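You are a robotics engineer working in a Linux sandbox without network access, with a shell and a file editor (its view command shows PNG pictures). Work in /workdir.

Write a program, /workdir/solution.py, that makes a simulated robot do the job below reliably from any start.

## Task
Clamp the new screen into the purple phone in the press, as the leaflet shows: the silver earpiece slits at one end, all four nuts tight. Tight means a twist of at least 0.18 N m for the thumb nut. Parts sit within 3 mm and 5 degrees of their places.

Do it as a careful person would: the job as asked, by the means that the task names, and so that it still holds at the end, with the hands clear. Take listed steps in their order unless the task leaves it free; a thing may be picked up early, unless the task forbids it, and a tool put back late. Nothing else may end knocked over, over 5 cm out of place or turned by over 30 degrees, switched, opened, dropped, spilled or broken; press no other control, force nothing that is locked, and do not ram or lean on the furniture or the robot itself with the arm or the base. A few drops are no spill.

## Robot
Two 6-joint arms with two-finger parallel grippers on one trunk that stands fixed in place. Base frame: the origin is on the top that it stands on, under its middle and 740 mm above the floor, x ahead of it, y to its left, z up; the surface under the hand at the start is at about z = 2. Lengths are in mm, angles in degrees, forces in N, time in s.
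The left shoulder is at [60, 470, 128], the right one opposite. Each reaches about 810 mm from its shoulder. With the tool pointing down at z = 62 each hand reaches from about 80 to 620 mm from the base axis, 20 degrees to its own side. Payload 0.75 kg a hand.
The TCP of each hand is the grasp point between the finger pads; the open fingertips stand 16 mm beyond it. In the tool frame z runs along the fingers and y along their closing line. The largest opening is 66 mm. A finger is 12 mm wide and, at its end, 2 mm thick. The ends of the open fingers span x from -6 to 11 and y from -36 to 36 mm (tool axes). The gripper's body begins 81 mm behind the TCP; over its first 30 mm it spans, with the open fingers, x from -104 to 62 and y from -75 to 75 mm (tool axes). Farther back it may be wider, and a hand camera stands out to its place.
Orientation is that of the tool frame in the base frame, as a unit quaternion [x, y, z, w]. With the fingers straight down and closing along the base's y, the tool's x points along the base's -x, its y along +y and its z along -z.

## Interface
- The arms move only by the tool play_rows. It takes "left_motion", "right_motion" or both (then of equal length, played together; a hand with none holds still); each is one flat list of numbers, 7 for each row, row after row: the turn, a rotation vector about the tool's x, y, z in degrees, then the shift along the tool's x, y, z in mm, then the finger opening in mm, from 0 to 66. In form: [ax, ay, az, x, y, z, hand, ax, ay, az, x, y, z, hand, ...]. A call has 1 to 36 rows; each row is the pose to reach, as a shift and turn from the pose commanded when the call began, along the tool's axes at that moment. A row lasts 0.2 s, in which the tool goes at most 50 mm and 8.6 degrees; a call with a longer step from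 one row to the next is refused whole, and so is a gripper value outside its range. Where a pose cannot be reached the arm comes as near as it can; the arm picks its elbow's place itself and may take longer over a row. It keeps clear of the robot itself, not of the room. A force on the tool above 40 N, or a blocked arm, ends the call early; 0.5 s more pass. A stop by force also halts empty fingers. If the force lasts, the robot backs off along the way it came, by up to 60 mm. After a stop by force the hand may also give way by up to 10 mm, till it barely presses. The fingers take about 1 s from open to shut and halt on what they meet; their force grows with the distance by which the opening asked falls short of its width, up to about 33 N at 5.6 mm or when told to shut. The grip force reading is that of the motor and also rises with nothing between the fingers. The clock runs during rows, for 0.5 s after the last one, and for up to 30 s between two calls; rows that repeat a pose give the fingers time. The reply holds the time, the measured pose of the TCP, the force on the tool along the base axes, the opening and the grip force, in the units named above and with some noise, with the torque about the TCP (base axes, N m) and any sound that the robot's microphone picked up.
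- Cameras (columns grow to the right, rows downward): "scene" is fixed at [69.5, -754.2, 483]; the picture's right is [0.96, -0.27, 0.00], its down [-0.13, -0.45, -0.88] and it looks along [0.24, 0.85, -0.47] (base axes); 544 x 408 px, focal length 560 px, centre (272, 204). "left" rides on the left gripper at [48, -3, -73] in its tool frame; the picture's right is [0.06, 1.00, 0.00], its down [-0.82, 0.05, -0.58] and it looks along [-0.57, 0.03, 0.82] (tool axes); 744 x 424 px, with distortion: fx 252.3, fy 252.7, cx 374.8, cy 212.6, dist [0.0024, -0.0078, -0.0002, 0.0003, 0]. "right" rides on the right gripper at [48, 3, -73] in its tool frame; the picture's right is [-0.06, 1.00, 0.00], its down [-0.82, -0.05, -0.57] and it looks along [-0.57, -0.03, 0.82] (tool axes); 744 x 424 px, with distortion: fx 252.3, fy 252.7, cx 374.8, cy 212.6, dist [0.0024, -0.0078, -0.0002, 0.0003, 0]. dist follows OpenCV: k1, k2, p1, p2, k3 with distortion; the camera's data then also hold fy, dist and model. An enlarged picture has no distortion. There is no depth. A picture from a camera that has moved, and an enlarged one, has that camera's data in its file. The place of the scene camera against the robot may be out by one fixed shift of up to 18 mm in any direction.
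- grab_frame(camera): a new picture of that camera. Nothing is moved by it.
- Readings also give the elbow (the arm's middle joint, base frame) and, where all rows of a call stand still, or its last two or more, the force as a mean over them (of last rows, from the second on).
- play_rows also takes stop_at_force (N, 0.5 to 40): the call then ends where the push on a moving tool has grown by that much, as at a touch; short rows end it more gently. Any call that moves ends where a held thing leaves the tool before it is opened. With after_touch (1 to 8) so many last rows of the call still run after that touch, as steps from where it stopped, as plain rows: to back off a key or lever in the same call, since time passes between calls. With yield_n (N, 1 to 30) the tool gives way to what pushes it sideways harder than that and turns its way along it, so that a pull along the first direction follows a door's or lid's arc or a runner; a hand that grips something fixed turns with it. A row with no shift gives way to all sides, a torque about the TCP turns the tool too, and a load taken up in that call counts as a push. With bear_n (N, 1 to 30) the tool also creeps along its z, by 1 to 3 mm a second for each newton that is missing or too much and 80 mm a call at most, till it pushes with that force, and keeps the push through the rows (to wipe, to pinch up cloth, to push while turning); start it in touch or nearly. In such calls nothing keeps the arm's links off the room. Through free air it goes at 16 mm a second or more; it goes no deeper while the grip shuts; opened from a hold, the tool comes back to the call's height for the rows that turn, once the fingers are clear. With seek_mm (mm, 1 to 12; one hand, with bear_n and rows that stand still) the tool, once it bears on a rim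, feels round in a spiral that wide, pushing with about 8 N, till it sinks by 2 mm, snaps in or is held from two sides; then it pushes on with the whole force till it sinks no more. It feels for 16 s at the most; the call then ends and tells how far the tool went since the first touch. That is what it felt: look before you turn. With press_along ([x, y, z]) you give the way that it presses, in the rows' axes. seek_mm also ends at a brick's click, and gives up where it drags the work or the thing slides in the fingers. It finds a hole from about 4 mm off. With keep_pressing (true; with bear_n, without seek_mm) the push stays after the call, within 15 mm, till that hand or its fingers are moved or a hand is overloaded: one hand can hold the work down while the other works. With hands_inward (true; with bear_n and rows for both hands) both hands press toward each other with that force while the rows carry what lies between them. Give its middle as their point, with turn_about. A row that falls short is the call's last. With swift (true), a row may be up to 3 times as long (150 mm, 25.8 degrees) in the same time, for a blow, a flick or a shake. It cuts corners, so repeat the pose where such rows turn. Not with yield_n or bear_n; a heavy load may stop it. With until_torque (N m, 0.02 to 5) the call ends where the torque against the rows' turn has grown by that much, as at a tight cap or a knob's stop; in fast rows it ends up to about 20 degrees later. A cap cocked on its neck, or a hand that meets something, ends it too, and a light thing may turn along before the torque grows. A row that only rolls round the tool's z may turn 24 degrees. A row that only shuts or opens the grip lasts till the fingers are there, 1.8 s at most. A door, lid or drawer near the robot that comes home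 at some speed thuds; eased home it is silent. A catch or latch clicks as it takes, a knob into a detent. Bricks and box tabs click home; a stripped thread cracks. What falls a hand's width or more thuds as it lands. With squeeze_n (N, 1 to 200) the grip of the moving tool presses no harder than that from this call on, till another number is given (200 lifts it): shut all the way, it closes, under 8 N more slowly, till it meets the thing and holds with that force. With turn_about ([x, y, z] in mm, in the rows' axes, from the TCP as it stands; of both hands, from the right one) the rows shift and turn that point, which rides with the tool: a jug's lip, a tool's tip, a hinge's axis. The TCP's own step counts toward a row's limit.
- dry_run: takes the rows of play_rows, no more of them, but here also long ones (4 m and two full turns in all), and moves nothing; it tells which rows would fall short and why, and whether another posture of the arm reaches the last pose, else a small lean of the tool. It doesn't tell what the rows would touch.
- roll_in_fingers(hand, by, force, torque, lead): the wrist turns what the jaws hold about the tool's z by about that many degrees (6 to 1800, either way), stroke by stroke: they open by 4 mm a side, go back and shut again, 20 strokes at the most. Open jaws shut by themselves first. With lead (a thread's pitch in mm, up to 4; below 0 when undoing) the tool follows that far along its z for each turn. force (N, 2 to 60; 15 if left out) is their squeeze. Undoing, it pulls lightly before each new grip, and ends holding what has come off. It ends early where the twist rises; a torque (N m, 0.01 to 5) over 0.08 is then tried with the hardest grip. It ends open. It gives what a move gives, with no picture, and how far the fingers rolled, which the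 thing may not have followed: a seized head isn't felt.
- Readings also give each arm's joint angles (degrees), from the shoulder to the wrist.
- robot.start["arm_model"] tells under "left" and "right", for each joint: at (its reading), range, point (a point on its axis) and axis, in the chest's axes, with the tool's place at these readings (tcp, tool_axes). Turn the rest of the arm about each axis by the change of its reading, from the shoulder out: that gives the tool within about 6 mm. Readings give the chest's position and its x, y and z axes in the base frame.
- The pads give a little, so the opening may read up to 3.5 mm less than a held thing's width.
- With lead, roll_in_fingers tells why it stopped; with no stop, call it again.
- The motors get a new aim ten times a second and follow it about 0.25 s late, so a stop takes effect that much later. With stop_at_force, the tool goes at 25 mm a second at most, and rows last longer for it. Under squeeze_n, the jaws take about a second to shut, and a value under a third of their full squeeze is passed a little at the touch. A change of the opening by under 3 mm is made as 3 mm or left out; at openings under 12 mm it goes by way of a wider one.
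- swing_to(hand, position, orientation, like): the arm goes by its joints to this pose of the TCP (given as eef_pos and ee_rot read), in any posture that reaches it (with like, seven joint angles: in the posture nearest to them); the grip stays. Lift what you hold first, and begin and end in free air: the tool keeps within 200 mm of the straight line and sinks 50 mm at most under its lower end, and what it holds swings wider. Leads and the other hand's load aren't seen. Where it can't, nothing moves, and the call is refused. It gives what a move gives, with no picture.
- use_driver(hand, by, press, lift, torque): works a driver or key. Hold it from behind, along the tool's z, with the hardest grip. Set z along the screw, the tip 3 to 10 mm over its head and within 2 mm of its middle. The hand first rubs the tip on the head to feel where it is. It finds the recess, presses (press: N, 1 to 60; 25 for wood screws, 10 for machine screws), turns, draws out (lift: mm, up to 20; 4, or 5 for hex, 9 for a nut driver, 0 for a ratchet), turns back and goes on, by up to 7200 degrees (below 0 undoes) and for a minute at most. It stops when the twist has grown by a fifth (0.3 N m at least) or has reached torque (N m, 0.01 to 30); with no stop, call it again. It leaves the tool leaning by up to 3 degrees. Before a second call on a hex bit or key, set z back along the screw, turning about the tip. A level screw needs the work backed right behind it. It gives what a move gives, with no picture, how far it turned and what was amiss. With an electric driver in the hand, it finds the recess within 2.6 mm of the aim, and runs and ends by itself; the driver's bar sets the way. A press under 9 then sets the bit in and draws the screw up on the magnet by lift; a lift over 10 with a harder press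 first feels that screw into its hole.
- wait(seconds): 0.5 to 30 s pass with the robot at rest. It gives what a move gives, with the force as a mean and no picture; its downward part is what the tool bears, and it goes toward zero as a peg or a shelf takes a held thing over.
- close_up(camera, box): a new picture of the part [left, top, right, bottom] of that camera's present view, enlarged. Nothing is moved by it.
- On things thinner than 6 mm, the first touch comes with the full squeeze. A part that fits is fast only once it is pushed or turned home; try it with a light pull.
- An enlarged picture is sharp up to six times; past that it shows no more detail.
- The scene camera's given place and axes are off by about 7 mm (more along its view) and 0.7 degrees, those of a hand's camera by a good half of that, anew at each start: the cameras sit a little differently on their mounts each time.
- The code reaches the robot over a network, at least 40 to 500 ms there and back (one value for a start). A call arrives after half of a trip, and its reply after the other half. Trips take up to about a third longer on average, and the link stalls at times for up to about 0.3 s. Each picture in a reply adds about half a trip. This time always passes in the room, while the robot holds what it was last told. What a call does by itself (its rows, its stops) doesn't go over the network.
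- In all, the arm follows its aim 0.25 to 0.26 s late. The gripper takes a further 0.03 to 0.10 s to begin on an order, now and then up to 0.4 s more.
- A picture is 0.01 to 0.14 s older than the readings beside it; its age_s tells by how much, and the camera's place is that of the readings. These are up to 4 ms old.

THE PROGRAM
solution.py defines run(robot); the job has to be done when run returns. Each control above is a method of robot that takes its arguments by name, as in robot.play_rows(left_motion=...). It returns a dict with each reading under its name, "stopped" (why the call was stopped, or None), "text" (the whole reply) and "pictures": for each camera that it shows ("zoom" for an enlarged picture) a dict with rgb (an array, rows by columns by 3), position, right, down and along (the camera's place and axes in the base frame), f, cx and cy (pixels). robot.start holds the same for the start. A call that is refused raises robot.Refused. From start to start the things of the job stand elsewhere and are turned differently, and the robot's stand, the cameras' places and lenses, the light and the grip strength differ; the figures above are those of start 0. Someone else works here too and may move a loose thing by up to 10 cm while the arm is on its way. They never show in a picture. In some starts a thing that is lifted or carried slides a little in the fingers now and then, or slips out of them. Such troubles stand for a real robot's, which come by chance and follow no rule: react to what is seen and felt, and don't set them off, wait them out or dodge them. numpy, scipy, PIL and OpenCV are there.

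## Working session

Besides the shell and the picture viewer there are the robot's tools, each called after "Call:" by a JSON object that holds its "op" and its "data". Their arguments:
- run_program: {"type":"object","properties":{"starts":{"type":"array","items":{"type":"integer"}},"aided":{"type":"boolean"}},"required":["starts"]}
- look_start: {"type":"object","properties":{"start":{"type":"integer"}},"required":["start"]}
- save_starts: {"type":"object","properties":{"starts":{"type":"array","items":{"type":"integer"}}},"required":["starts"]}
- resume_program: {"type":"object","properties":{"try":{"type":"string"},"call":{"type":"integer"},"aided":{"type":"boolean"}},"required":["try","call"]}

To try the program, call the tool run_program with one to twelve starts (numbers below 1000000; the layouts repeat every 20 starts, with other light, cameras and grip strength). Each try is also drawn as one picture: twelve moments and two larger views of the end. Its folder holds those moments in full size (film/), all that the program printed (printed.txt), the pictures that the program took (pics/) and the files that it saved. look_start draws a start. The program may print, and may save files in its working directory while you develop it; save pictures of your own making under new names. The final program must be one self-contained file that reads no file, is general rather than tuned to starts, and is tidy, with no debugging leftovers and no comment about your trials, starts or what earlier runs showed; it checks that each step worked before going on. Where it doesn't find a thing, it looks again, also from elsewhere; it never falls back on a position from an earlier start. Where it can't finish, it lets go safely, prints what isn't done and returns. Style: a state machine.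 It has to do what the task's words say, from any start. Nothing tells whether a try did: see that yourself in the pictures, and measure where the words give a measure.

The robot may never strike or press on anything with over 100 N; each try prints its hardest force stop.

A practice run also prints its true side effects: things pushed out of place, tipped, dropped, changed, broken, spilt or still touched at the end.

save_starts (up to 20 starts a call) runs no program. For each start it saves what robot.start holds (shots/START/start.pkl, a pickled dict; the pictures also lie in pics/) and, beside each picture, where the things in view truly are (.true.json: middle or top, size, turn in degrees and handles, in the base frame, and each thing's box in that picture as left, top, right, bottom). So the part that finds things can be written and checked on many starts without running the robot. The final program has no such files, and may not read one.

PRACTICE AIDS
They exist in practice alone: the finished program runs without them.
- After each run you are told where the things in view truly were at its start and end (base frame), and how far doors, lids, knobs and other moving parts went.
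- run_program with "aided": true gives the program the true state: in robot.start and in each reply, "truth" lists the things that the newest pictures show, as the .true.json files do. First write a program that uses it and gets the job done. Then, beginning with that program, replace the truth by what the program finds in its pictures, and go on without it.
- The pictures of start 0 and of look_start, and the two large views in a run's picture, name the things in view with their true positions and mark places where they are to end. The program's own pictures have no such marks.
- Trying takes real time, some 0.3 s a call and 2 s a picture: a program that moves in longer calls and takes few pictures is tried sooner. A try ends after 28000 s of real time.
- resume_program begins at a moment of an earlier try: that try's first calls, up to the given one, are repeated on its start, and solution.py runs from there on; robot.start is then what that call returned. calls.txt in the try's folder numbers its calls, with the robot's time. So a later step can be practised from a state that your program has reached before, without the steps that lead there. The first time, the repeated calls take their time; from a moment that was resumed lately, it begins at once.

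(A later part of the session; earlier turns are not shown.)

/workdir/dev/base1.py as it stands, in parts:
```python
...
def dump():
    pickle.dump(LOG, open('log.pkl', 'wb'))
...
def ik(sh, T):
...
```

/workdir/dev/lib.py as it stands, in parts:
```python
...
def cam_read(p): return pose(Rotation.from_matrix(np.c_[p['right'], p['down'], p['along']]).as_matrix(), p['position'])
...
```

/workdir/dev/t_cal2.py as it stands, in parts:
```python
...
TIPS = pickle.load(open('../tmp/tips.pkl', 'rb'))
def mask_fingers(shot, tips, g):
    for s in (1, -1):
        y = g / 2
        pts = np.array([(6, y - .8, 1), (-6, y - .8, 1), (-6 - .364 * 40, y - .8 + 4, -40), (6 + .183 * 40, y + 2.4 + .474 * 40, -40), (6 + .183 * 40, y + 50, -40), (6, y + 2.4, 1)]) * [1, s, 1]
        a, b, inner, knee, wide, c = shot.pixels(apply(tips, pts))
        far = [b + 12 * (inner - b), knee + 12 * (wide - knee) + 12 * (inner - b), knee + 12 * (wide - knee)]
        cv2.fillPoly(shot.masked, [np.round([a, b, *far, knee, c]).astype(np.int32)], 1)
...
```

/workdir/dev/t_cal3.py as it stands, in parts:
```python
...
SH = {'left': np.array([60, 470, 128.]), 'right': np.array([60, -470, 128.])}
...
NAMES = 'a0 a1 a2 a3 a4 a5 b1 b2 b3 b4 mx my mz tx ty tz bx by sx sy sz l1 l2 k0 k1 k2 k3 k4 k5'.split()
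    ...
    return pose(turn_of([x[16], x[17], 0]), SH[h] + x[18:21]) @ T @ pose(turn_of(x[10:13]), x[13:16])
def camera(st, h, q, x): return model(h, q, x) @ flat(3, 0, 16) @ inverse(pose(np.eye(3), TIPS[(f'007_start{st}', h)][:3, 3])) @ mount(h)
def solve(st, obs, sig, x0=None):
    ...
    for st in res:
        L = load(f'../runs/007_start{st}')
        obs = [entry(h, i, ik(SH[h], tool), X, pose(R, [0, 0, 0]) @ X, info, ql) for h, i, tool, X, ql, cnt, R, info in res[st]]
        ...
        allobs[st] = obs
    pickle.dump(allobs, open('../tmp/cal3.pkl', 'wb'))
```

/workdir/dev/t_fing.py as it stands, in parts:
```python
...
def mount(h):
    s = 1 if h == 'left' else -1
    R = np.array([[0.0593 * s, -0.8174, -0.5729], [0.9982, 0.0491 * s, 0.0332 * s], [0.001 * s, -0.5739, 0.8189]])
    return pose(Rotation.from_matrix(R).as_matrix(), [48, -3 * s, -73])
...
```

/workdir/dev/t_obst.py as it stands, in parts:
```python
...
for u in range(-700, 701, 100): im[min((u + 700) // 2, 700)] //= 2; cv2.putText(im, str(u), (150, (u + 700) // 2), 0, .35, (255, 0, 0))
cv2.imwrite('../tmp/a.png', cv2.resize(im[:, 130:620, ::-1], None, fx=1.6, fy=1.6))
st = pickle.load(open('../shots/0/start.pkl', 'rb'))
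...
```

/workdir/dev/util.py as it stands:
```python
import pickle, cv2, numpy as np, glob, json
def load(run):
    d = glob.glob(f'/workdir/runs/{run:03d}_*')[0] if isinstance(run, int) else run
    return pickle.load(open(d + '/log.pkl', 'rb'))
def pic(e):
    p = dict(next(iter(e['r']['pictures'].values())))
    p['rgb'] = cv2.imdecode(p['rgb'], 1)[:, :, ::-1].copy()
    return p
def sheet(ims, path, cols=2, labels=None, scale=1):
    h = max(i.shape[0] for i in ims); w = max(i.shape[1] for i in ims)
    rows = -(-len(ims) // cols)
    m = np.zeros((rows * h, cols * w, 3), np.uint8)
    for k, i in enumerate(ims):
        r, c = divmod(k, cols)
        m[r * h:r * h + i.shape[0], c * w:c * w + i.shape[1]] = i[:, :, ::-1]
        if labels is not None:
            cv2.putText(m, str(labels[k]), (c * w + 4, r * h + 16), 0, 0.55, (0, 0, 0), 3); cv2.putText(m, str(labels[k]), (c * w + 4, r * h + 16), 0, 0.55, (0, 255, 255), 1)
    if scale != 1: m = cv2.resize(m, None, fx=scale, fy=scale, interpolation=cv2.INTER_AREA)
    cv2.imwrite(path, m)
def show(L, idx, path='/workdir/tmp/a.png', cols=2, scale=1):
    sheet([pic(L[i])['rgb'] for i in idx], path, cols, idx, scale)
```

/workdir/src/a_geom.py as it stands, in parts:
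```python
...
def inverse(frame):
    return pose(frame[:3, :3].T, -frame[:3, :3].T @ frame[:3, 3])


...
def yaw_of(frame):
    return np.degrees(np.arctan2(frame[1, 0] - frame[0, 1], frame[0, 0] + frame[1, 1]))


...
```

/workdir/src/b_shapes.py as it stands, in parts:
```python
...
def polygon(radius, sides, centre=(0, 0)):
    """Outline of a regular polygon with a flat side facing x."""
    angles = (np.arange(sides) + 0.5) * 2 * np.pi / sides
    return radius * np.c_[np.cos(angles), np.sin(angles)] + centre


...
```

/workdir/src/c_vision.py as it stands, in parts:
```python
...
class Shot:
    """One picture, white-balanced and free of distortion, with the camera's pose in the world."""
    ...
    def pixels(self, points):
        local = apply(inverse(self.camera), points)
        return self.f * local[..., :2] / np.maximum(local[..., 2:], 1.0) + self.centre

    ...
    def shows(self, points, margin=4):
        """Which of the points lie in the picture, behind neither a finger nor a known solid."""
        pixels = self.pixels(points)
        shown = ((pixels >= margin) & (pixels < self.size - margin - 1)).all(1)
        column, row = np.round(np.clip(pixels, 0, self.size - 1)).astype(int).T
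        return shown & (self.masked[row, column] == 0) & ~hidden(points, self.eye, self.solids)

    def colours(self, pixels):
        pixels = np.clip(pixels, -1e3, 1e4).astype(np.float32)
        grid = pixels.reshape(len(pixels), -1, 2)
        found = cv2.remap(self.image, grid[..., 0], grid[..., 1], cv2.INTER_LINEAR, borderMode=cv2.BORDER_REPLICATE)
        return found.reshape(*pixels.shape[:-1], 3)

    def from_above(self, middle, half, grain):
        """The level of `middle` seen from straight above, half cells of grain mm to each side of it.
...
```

View /workdir/start0/pics/000_scene.png

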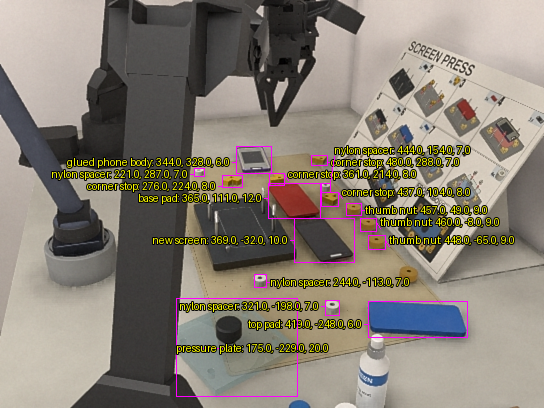

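View /workdir/start0/pics/000_left.png

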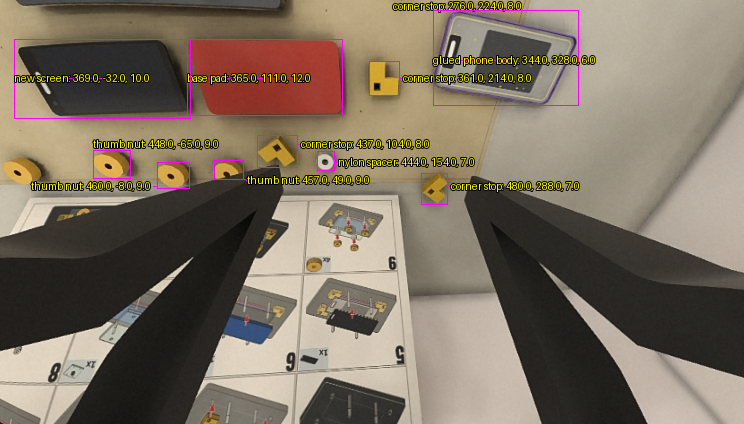

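View /workdir/start0/pics/000_right.png

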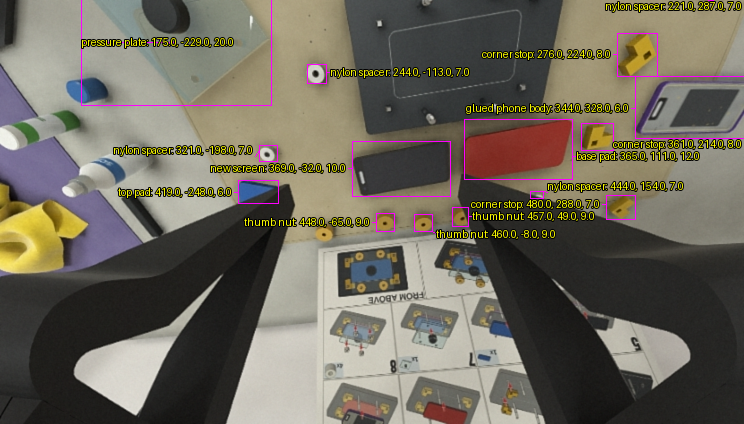

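```bash
cd /workdir; cat dev/t_db.py; python3 - <<'E'
import json,glob,pickle,numpy as np
for s in range(20):
    th=[]
    for c in ('scene','left','right'):
        for t in json.load(open(f'shots/{s}/pics/000_{c}.true.json'))['things']:
            if not any(t['name']==u['name'] and t['centre']==u['centre'] for u in th): th.append(t)
    st=pickle.load(open(f'shots/{s}/start.pkl','rb'))
    d={}
    for t in th: d.setdefault(t['name'],[]).append(t)
    print('==',s,'L',st['left_eef_pos'],'R',st['right_eef_pos'])
    print('  '+' | '.join(k.split()[-1 if k not in('base pad','top pad') else 0]+' '+' '.join(f"({t['centre'][0]:.0f},{t['centre'][1]:.0f}"+(f",y{t['yaw']:.0f}" if k not in('nylon spacer','thumb nut') else '')+(f",t{t['tilt']}" if t['tilt'] else '')+')' for t in v) for k,v in d.items()))
print(st.keys())
E
```

```text
from util import *
from base1 import *
L=load(6)
def campose(p): return pose(np.c_[p['right'],p['down'],p['along']],p['position'])
def orth(T): return pose(Rot.from_matrix(T[:3,:3]).as_matrix(),T[:3,3])
Ms=[]
for i,e in enumerate(L):
    if e['name']=='grab_frame' and 'left_ee_rot' in L[i-1]['r']:
        r=L[i-1]['r']; T=pose(Rot.from_quat(r['left_ee_rot']).as_matrix(),r['left_eef_pos'])
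        Ms.append(inv(T)@orth(campose(e['r']['pictures']['left'])))
M=pose(Rot.from_matrix([m[:3,:3] for m in Ms]).mean().as_matrix(),np.mean([m[:3,3] for m in Ms],0))
print(M.round(4).tolist())
sh=np.array([60,470,128.])
for i,e in enumerate(L):
    if e['name']=='play_rows': qc=e['tag']['qs'][-1]
    if e['name']=='swing_to': qc=ik(sh,e['tag']['T'])
    if e['name']=='grab_frame' and e['tag']=='db':
        q=ik(sh,orth(campose(e['r']['pictures']['left']))@inv(M))
        r=L[i-1]['r']
        T=fk(sh,q); J=np.array([np.r_[(fk(sh,q+d)[:3,3]-T[:3,3])/1000,Rot.from_matrix(fk(sh,q+d)[:3,:3]@T[:3,:3].T).as_rotvec()]/np.radians(1e-3) for d in np.eye(6)*1e-3])
        tau=J@np.r_[r.get('left_mean force',r['left_force']),r['left_wrist_torque']]
        print(q,qc-q,tau)
== 0 L [374.7, 184.9, 214.2] R [280.4, -62.1, 245.2]
  stop (361,214,y-88) (437,104,y122) (480,288,y-128,t5) (276,224,y40) | base (365,111,y-88) | body (344,328,y-96) | screen (369,-32,y-88) | top (419,-248,y160) | plate (175,-229,y-68) | spacer (444,154) (221,287) (244,-113) (321,-198) | nut (457,49) (460,-8) (448,-65)
== 1 L [344.6, 308.0, 282.7] R [286.8, -17.8, 255.5]
  stop (401,170,y142) (116,225,y64) (231,228,y-11) (172,273,y-92) | base (320,102,y-90) | body (308,258,y-96) | screen (315,-41,y-90) | top (283,-244,y-82) | plate (157,-213,y105) | spacer (401,7) (171,226) (215,178) (373,241) | nut (399,79) (257,-142) (393,-66)
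== 2 L [301.6, 330.7, 257.9] R [286.4, -6.3, 211.8]
  stop (234,175,y-46) (178,213,y15) (291,187,y-31) (226,279,y-154) | base (370,102,y-90) | body (355,252,y-90) | screen (370,-42,y-90) | top (370,-185,y-90) | plate (226,-248,y41) | spacer (275,294) (440,224) (415,338) | nut (439,37) (449,-29) (434,-178) (409,-285,t11)
== 3 L [345.2, 464.5, 236.0] R [394.8, -469.3, 202.2]
  stop (328,293,y89) (190,284,y-52) (229,447,y94,t5) (206,363,y140) | base (370,202,y-90) | body (428,436,y100) | screen (374,51,y-89) | top (430,-185,y143,t2) | plate (241,-147,y-13) | spacer (254,392) (431,205) (260,322) (286,263) | nut (461,86) (324,-42) (454,-17)
== 4 L [389.2, 404.3, 295.1] R [349.9, -25.5, 211.6]
  stop (170,-82,y51) (153,323,y61) (177,265,y50) (212,365,y105) | base (317,158,y-86) | body (317,334,y-75) | screen (320,8,y-90) | top (423,-210,y156) | plate (175,-199,y105) | spacer (108,236,t10) (407,366) (385,165) (410,212) | nut (401,43) (342,-91) (379,-43)
== 5 L [313.3, 328.3, 303.1] R [287.3, 9.4, 213.9]
  stop (209,170,y90) (436,254,y171) (186,282,y50) (250,249,y22) | base (370,102,y-90) | body (355,252,y-90) | screen (370,-45,y-88) | top (434,-250,y163) | plate (218,-238,y170) | spacer (262,346,t8) (258,192) (156,136,t8) (434,179) | nut (440,106) (334,-170) (439,-116)
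== 6 L [289.1, 426.2, 310.2] R [394.6, -469.2, 202.1]
  stop (248,238,y2) (247,337,y14) (196,401,y-159,t5) (163,350,y7) | base (367,162,y-95) | body (316,319,y84) | screen (370,-2,y-93) | top (398,-155,y89) | plate (182,-110,y171) | spacer (176,253) (388,263) (158,4,t10) (441,251) | nut (448,127) (454,0) (322,-135)
== 7 L [287.0, 367.8, 311.6] R [394.6, -470.0, 202.1]
  stop (116,352,y15) (248,297,y-16) (125,262,y76) (357,353,y-81) | base (320,202,y-90) | body (266,432,y-172) | screen (320,58,y-90) | top (416,-182,y162,t3) | plate (135,-100,y-18) | spacer (345,307) (397,400) (342,-109) (182,328) | nut (390,140) (381,85) (405,-10)
== 8 L [310.4, 280.7, 261.7] R [287.0, 3.9, 211.7]
  stop (479,279,y-125,t5) (162,220,y-52) (290,317,y-19) (257,201,y147) | base (370,102,y-90) | body (380,273,y-104) | screen (370,-42,y-90) | top (352,-225,y88) | plate (228,-244,y76) | spacer (163,328) (309,164) (155,112,t8) (435,147) | nut (454,83) (452,-37) (458,-97)
== 9 L [315.8, 312.3, 278.0] R [287.1, -14.4, 212.5]
  stop (229,214,y-9) (169,230,y-170) (380,309,y-59) (265,278,y-111) | base (370,102,y-90) | body (391,220,y1) | screen (369,-42,y-89) | top (380,-205,y-94) | plate (155,-197,y-15,t1) | spacer (323,295) (169,304) (432,102) (428,140) | nut (436,16) (427,-42) (437,-93)
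== 10 L [389.8, 297.6, 214.4] R [273.5, -90.1, 275.8]
  stop (154,-61,y108) (399,196,y37) (267,267,y-147) (131,269,y71) | base (324,154,y-88) | body (292,376,y-79) | screen (320,8,y-90) | top (312,-191,y-97) | plate (136,-198,y-56) | spacer (389,303) (380,352) (200,325) (382,-213) | nut (388,78) (411,-4) (382,-62)
== 11 L [310.1, 441.3, 309.8] R [287.8, 7.6, 212.3]
  stop (402,309,y-169) (257,386,y45) (159,318,y82,t6) (249,278,y-134) | base (370,202,y-90) | body (354,429,y-91) | screen (370,58,y-90) | top (426,-186,y-179,t3) | plate (214,-131,y171) | spacer (316,295) (267,-35) (424,427) (430,213) | nut (435,96) (447,35) (390,-40)
== 12 L [404.0, 440.6, 265.6] R [287.9, 7.4, 212.6]
  stop (123,315,y109) (130,179,y83) (379,231,y-35) (181,242,y168) | base (322,107,y-91) | body (305,252,y-90) | screen (320,-42,y-90) | top (239,-188,y-99) | plate (122,-229,y4) | spacer (431,308,t8) (198,168) (178,303) (381,139) | nut (400,6) (379,-60) (393,-125)
== 13 L [268.7, 230.8, 312.6] R [286.2, -9.5, 211.7]
  stop (116,246,y136) (176,168,y-76) (106,183,y129,t5) (208,231,y151) | base (321,106,y-81) | body (335,236,y-5) | screen (320,-42,y-90) | top (283,-227,y-101) | plate (121,-244,y2) | spacer (397,153) (311,350) (244,279) (387,109) | nut (395,-12) (407,-97) (395,-166)
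== 14 L [295.4, 363.9, 272.0] R [394.7, -469.6, 202.0]
  stop (285,324,y-121) (174,365,y67) (184,286,y6) (237,364,y-87) | base (370,202,y-90) | body (356,364,y-86) | screen (370,58,y-90) | top (424,-173,y-129) | plate (230,-144,y-1) | spacer (446,273) (285,394) (455,185) (427,349) | nut (449,111) (441,58) (457,6)
== 15 L [326.7, 446.3, 273.1] R [394.8, -470.1, 202.3]
  stop (115,254,y63) (103,142,y-137,t4) (169,223,y-14) (106,-13,y-12,t6) | base (320,152,y-90) | body (352,308,y-108) | screen (320,8,y-90) | top (337,-189,y-78) | plate (169,-183,y34) | spacer (141,360) (386,179) (179,319) (221,258) | nut (394,129) (385,56) (379,-38)
== 16 L [323.2, 315.8, 273.7] R [350.3, -26.4, 211.9]
  stop (454,323,y110) (279,294,y-171) (234,216,y15) (514,308,y88) | base (426,113,y-90) | body (440,248,y0) | screen (415,-37,y-89) | top (402,-259,y-169) | plate (233,-187,y-37) | spacer (208,265,t9) (306,206) (333,307) (510,135) | nut (488,48) (486,-26) (405,-150)
== 17 L [324.4, 330.1, 251.2] R [287.9, -5.6, 212.3]
  stop (484,215,y-2) (242,369,y-23) (352,400,y165,t4) (265,221,y148) | base (418,157,y-93) | body (405,302,y-90) | screen (420,8,y-90) | top (344,-140,y-88) | plate (213,-124,y58) | spacer (535,378) (290,326) (493,382) (291,371) | nut (493,115) (485,16) (485,-46)
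== 18 L [401.4, 416.4, 264.9] R [394.9, -470.0, 202.1]
  stop (178,352,y-176) (157,271,y89,t6) (287,337,y38) (268,271,y164) | base (370,202,y-90) | body (406,445,y-83,t2) | screen (374,54,y-91) | top (461,-179,y-153) | plate (155,-67,y-72,t1) | spacer (462,343) (434,268) (422,307) (455,176) | nut (435,129) (307,-34) (457,4)
== 19 L [278.9, 219.5, 295.8] R [286.6, -14.3, 211.9]
  stop (397,278,y-1) (384,121,y-173) (253,349,y-116,t6) (162,185,y93) | base (320,102,y-90) | body (293,250,y-89) | screen (320,-42,y-90) | top (270,-256,y-86) | plate (118,-220,y91) | spacer (197,326) (219,285) (410,69) (127,-105) | nut (394,21) (297,-159) (396,-151)
dict_keys(['stopped', 'text', 't', 'left_eef_pos', 'left_ee_rot', 'left_force', 'left_wrist_torque', 'left_grip_width', 'left_grasp_force', 'left_joint angles', 'left_elbow', 'right_eef_pos', 'right_ee_rot', 'right_force', 'right_wrist_torque', 'right_grip_width', 'right_grasp_force', 'right_joint angles', 'right_elbow', 'chest position', 'chest axes', 'pictures', 'arm_model'])
```

```bash
cd /workdir/dev; cat > t_station.py <<'E'
from t_cal3 import *
def sig(**kw):
    s = np.zeros(len(NAMES)); s[:6] = 2; s[13:16] = 1.5; s[10:13] = .4
    for k, v in kw.items(): s[NAMES.index(k)] = v
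    return s
allobs = pickle.load(open('../tmp/cal3.pkl', 'rb')); ims=[]; out={}
for st in allobs:
    XS, WP = solve(st, [o for o in allobs[st] if o['qual'] > .8], sig(bx=.3, by=.3, b1=.1, b2=.1, b3=.3, b4=.3))[:2]
    L = load(f'../runs/007_start{st}'); views=[]; out[st]=(WP,[])
    for i,e in enumerate(L):
        if e['tag']!='cal': continue
        h = e['kw']['camera']; p = pic(e); q = ik(SH[h], cam_read(p) @ inverse(mount(h))); cam = camera(st, h, q, XS[h])
        s = Shot(p, 1, cam); mask_fingers(s, cam @ inverse(mount(h)) @ TIPS[(f'007_start{st}', h)], 66)
        out[st][1].append((h,i,cam,cam @ inverse(mount(h)) @ TIPS[(f'007_start{st}', h)]))
        v,k = s.from_above(np.r_[WP[:2,3]+[50,50],2], 300, 2.0); v[~k]=np.nan; views.append(v)
    m=np.nan_to_num(np.nanmedian(views,0)).clip(0,255).astype(np.uint8)
    def px(x,y): return (int(300+(x-50)/2),int(300+(y-50)/2))
    cv2.rectangle(m,px(-89,-310),px(221,310),(255,0,0),1); cv2.line(m,px(241,-205),px(241,215),(0,255,0),1); cv2.line(m,px(440,-500),px(440,590),(0,255,0),1); cv2.line(m,px(-300,590),px(440,590),(0,255,0),1)
    cv2.circle(m,px(63,-392),10,(255,0,255),1)
    ims.append(m[::-1,60:540].copy()); print(st,WP[:2,3],yaw_of(WP))
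pickle.dump(out,open('../tmp/station.pkl','wb'))
sheet(ims,'../tmp/a.png',3,list(allobs))
E
python3 t_station.py 2>&1 | grep -v Warn
```

```text
  m=np.nan_to_num(np.nanmedian(views,0)).clip(0,255).astype(np.uint8)
0 [249.    34.67] 90.9766058961969
1 [195.36  30.13] 90.01077768685953
3 [248.73 130.73] 89.67866245577974
6 [251.95  79.14] 90.09839252823868
7 [195.1  130.81] 90.21985673769233
12 [198.57  31.98] 90.41063072286941
```

View /workdir/tmp/a.png

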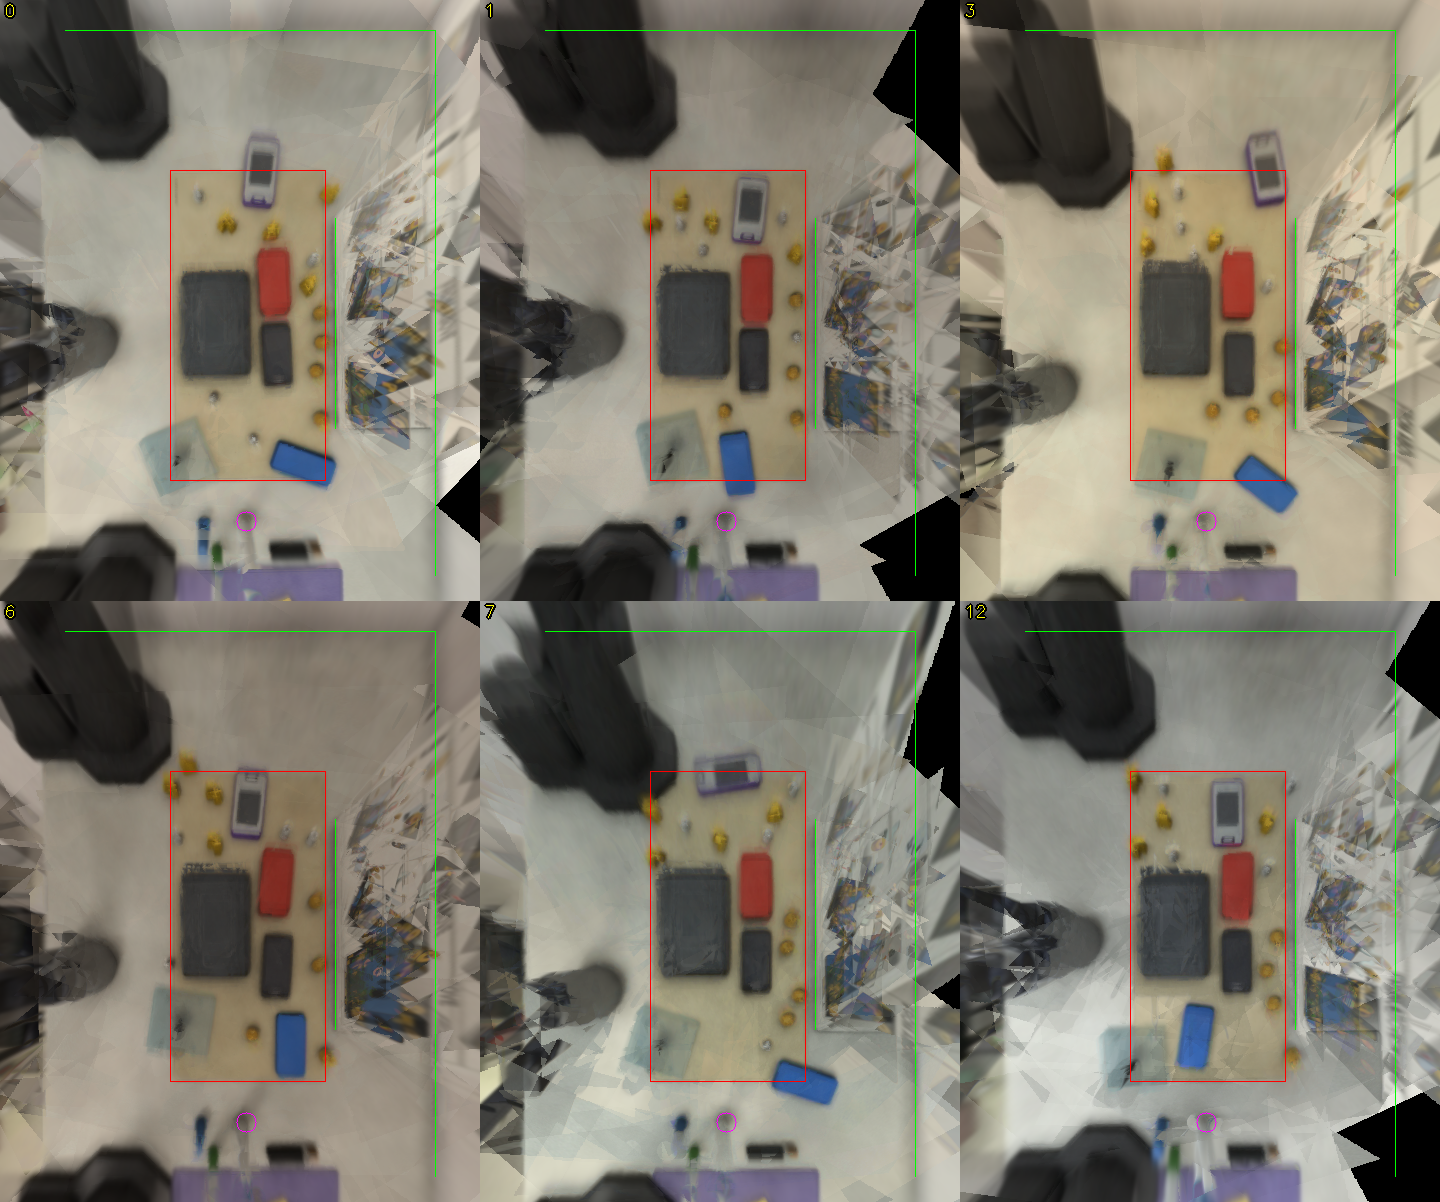

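```bash
cd /workdir/dev; cat > t_base.py <<'E'
from t_cal2 import *
out=pickle.load(open('../tmp/station.pkl','rb')); ims=[]
for st in (7,3):
    L = load(f'../runs/007_start{st}'); WP,vs=out[st]; c=[]
    for h,i,cam,tips in vs:
        s=Shot(pic(L[i]),1.6,cam); mask_fingers(s,tips,66)
        P=np.array([[60,470,40.],[130,400,0],[60,470,150]])
        if s.shows(P).all(): c.append((np.linalg.norm(s.eye-P[0]),s,h,i))
    c.sort(key=lambda a:a[0]); print([(round(a[0]),a[2],a[3]) for a in c])
    for d,s,h,i in c[:2]:
        im=cv2.resize(s.image.clip(0,255).astype(np.uint8),None,fx=3,fy=3,interpolation=cv2.INTER_CUBIC)
        for r,z in((100,0),(100,20),(75,75),(60,150)):
            o=polygon(r,32,(60,470)); cv2.polylines(im,[np.round(3*s.pixels(np.c_[o,0*o[:,0]+z])).astype(np.int32)],True,(0,255,0),1)
        u,v=(3*s.pixels(np.array([80,450,50.]))).astype(int); u=np.clip(u,370,744*3-370); v=np.clip(v,300,424*3-300)
        ims.append(im[v-300:v+300,u-370:u+370])
sheet(ims,'../tmp/a.png',2)
E
python3 t_base.py
```

```text
[(646, 'right', 76), (767, 'right', 67)]
[(642, 'right', 76), (773, 'right', 67)]
```

View /workdir/tmp/a.png

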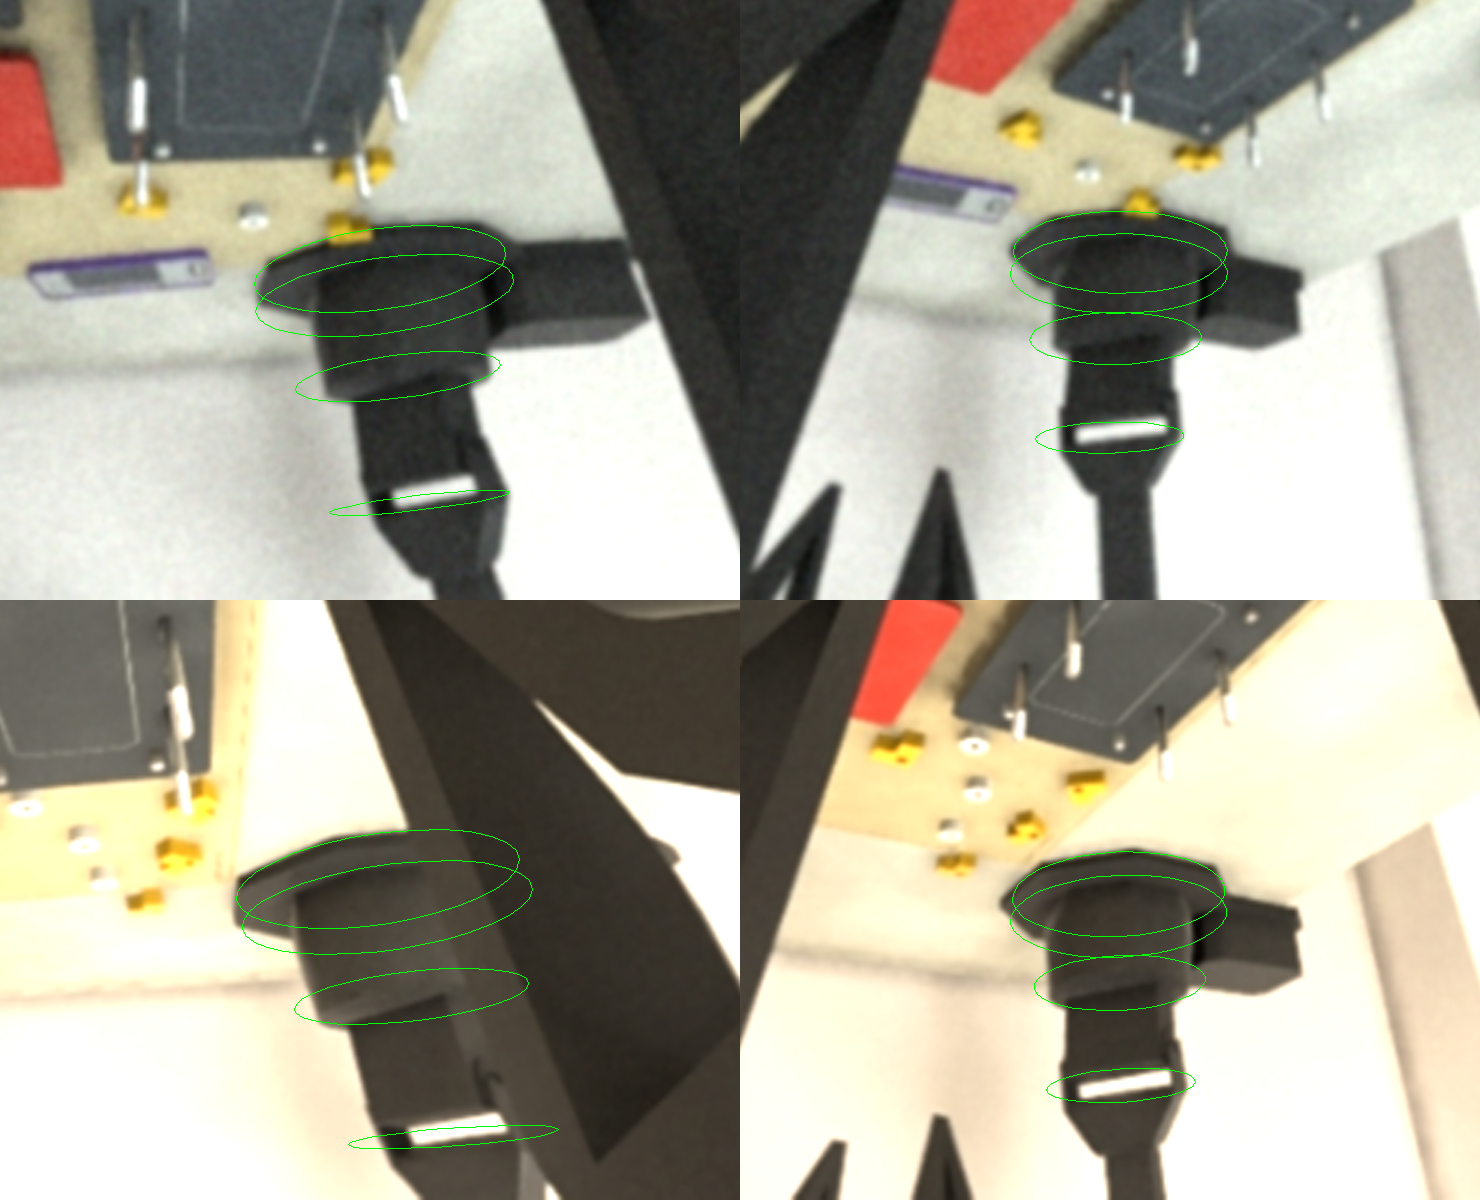

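```bash
cd /workdir/dev; cat > t_col.py <<'E'
from t_cal2 import *
out=pickle.load(open('../tmp/station.pkl','rb'))
def truth(s):
    th=[]
    for c in ('scene','left','right'):
        for t in json.load(open(f'../shots/{s}/pics/000_{c}.true.json'))['things']:
            if not any(t['name']==u['name'] and t['centre']==u['centre'] for u in th): th.append(t)
    return th
if __name__=='__main__':
  ims=[]
  for st in out:
    L = load(f'../runs/007_start{st}'); WP,vs=out[st]; C=WP[:2,3]
    mat=np.array([(x+C[0],y+C[1],2) for x in range(-80,215,12) for y in range(-300,301,12) if abs(x)>80 or abs(y)>115])
    tab=np.array([(x+C[0],y+C[1],0) for x in range(0,215,12) for y in range(340,450,12)]+[(x+C[0],y+C[1],0) for x in range(-140,-100,12) for y in range(-200,200,12)])
    for hh in ('left','right'):
        ms=[];ts=[];shots=[]
        for h,i,cam,tips in vs:
            if h!=hh: continue
            s=Shot(pic(L[i]),1,cam); mask_fingers(s,tips,66); shots.append((i,cam,tips))
            k=s.shows(mat); ms.append(np.median(s.colours(s.pixels(mat[k])),0)); k=s.shows(tab)
            if k.sum()>5: ts.append(np.median(s.colours(s.pixels(tab[k])),0))
        m=np.median(ms,0); print(st,hh,'mat',m.round(),'range',np.min(ms,0)[1].round(),np.max(ms,0)[1].round(),'table/mat',(np.median(ts,0)/m))
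        if st in (0,6,12):
          for i,cam,tips in (shots[0],):
            s=Shot(pic(L[i]),np.array([185,168,128])/m,cam); mask_fingers(s,tips,66); v,k=s.from_above(np.r_[C+[65,0],10],260,1.5); v[~k]=0
            ims.append(v.clip(0,255).astype(np.uint8)[::-1,40:-40].copy())
  sheet(ims,'../tmp/a.png',3)
E
python3 t_col.py
```

```text
0 left mat [163. 146. 113.] range 132.0 157.0 table/mat [1.14 1.22 1.43]
0 right mat [158. 147. 118.] range 134.0 171.0 table/mat [1.11 1.18 1.37]
1 left mat [138. 128. 102.] range 103.0 141.0 table/mat [1.17 1.25 1.45]
1 right mat [139. 125.  97.] range 112.0 141.0 table/mat [1.1  1.17 1.37]
3 left mat [169. 157. 116.] range 135.0 166.0 table/mat [1.15 1.22 1.43]
3 right mat [163. 143. 106.] range 136.0 159.0 table/mat [1.11 1.19 1.37]
6 left mat [130. 115.  91.] range 97.0 133.0 table/mat [1.22 1.29 1.47]
6 right mat [125. 111.  88.] range 101.0 125.0 table/mat [1.21 1.3  1.48]
7 left mat [169. 157. 122.] range 132.0 165.0 table/mat [1.06 1.12 1.32]
7 right mat [134. 130. 104.] range 119.0 144.0 table/mat [1.08 1.14 1.35]
12 left mat [167. 159. 134.] range 119.0 170.0 table/mat [1.12 1.18 1.35]
12 right mat [131. 125. 104.] range 107.0 133.0 table/mat [1.11 1.19 1.36]
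```

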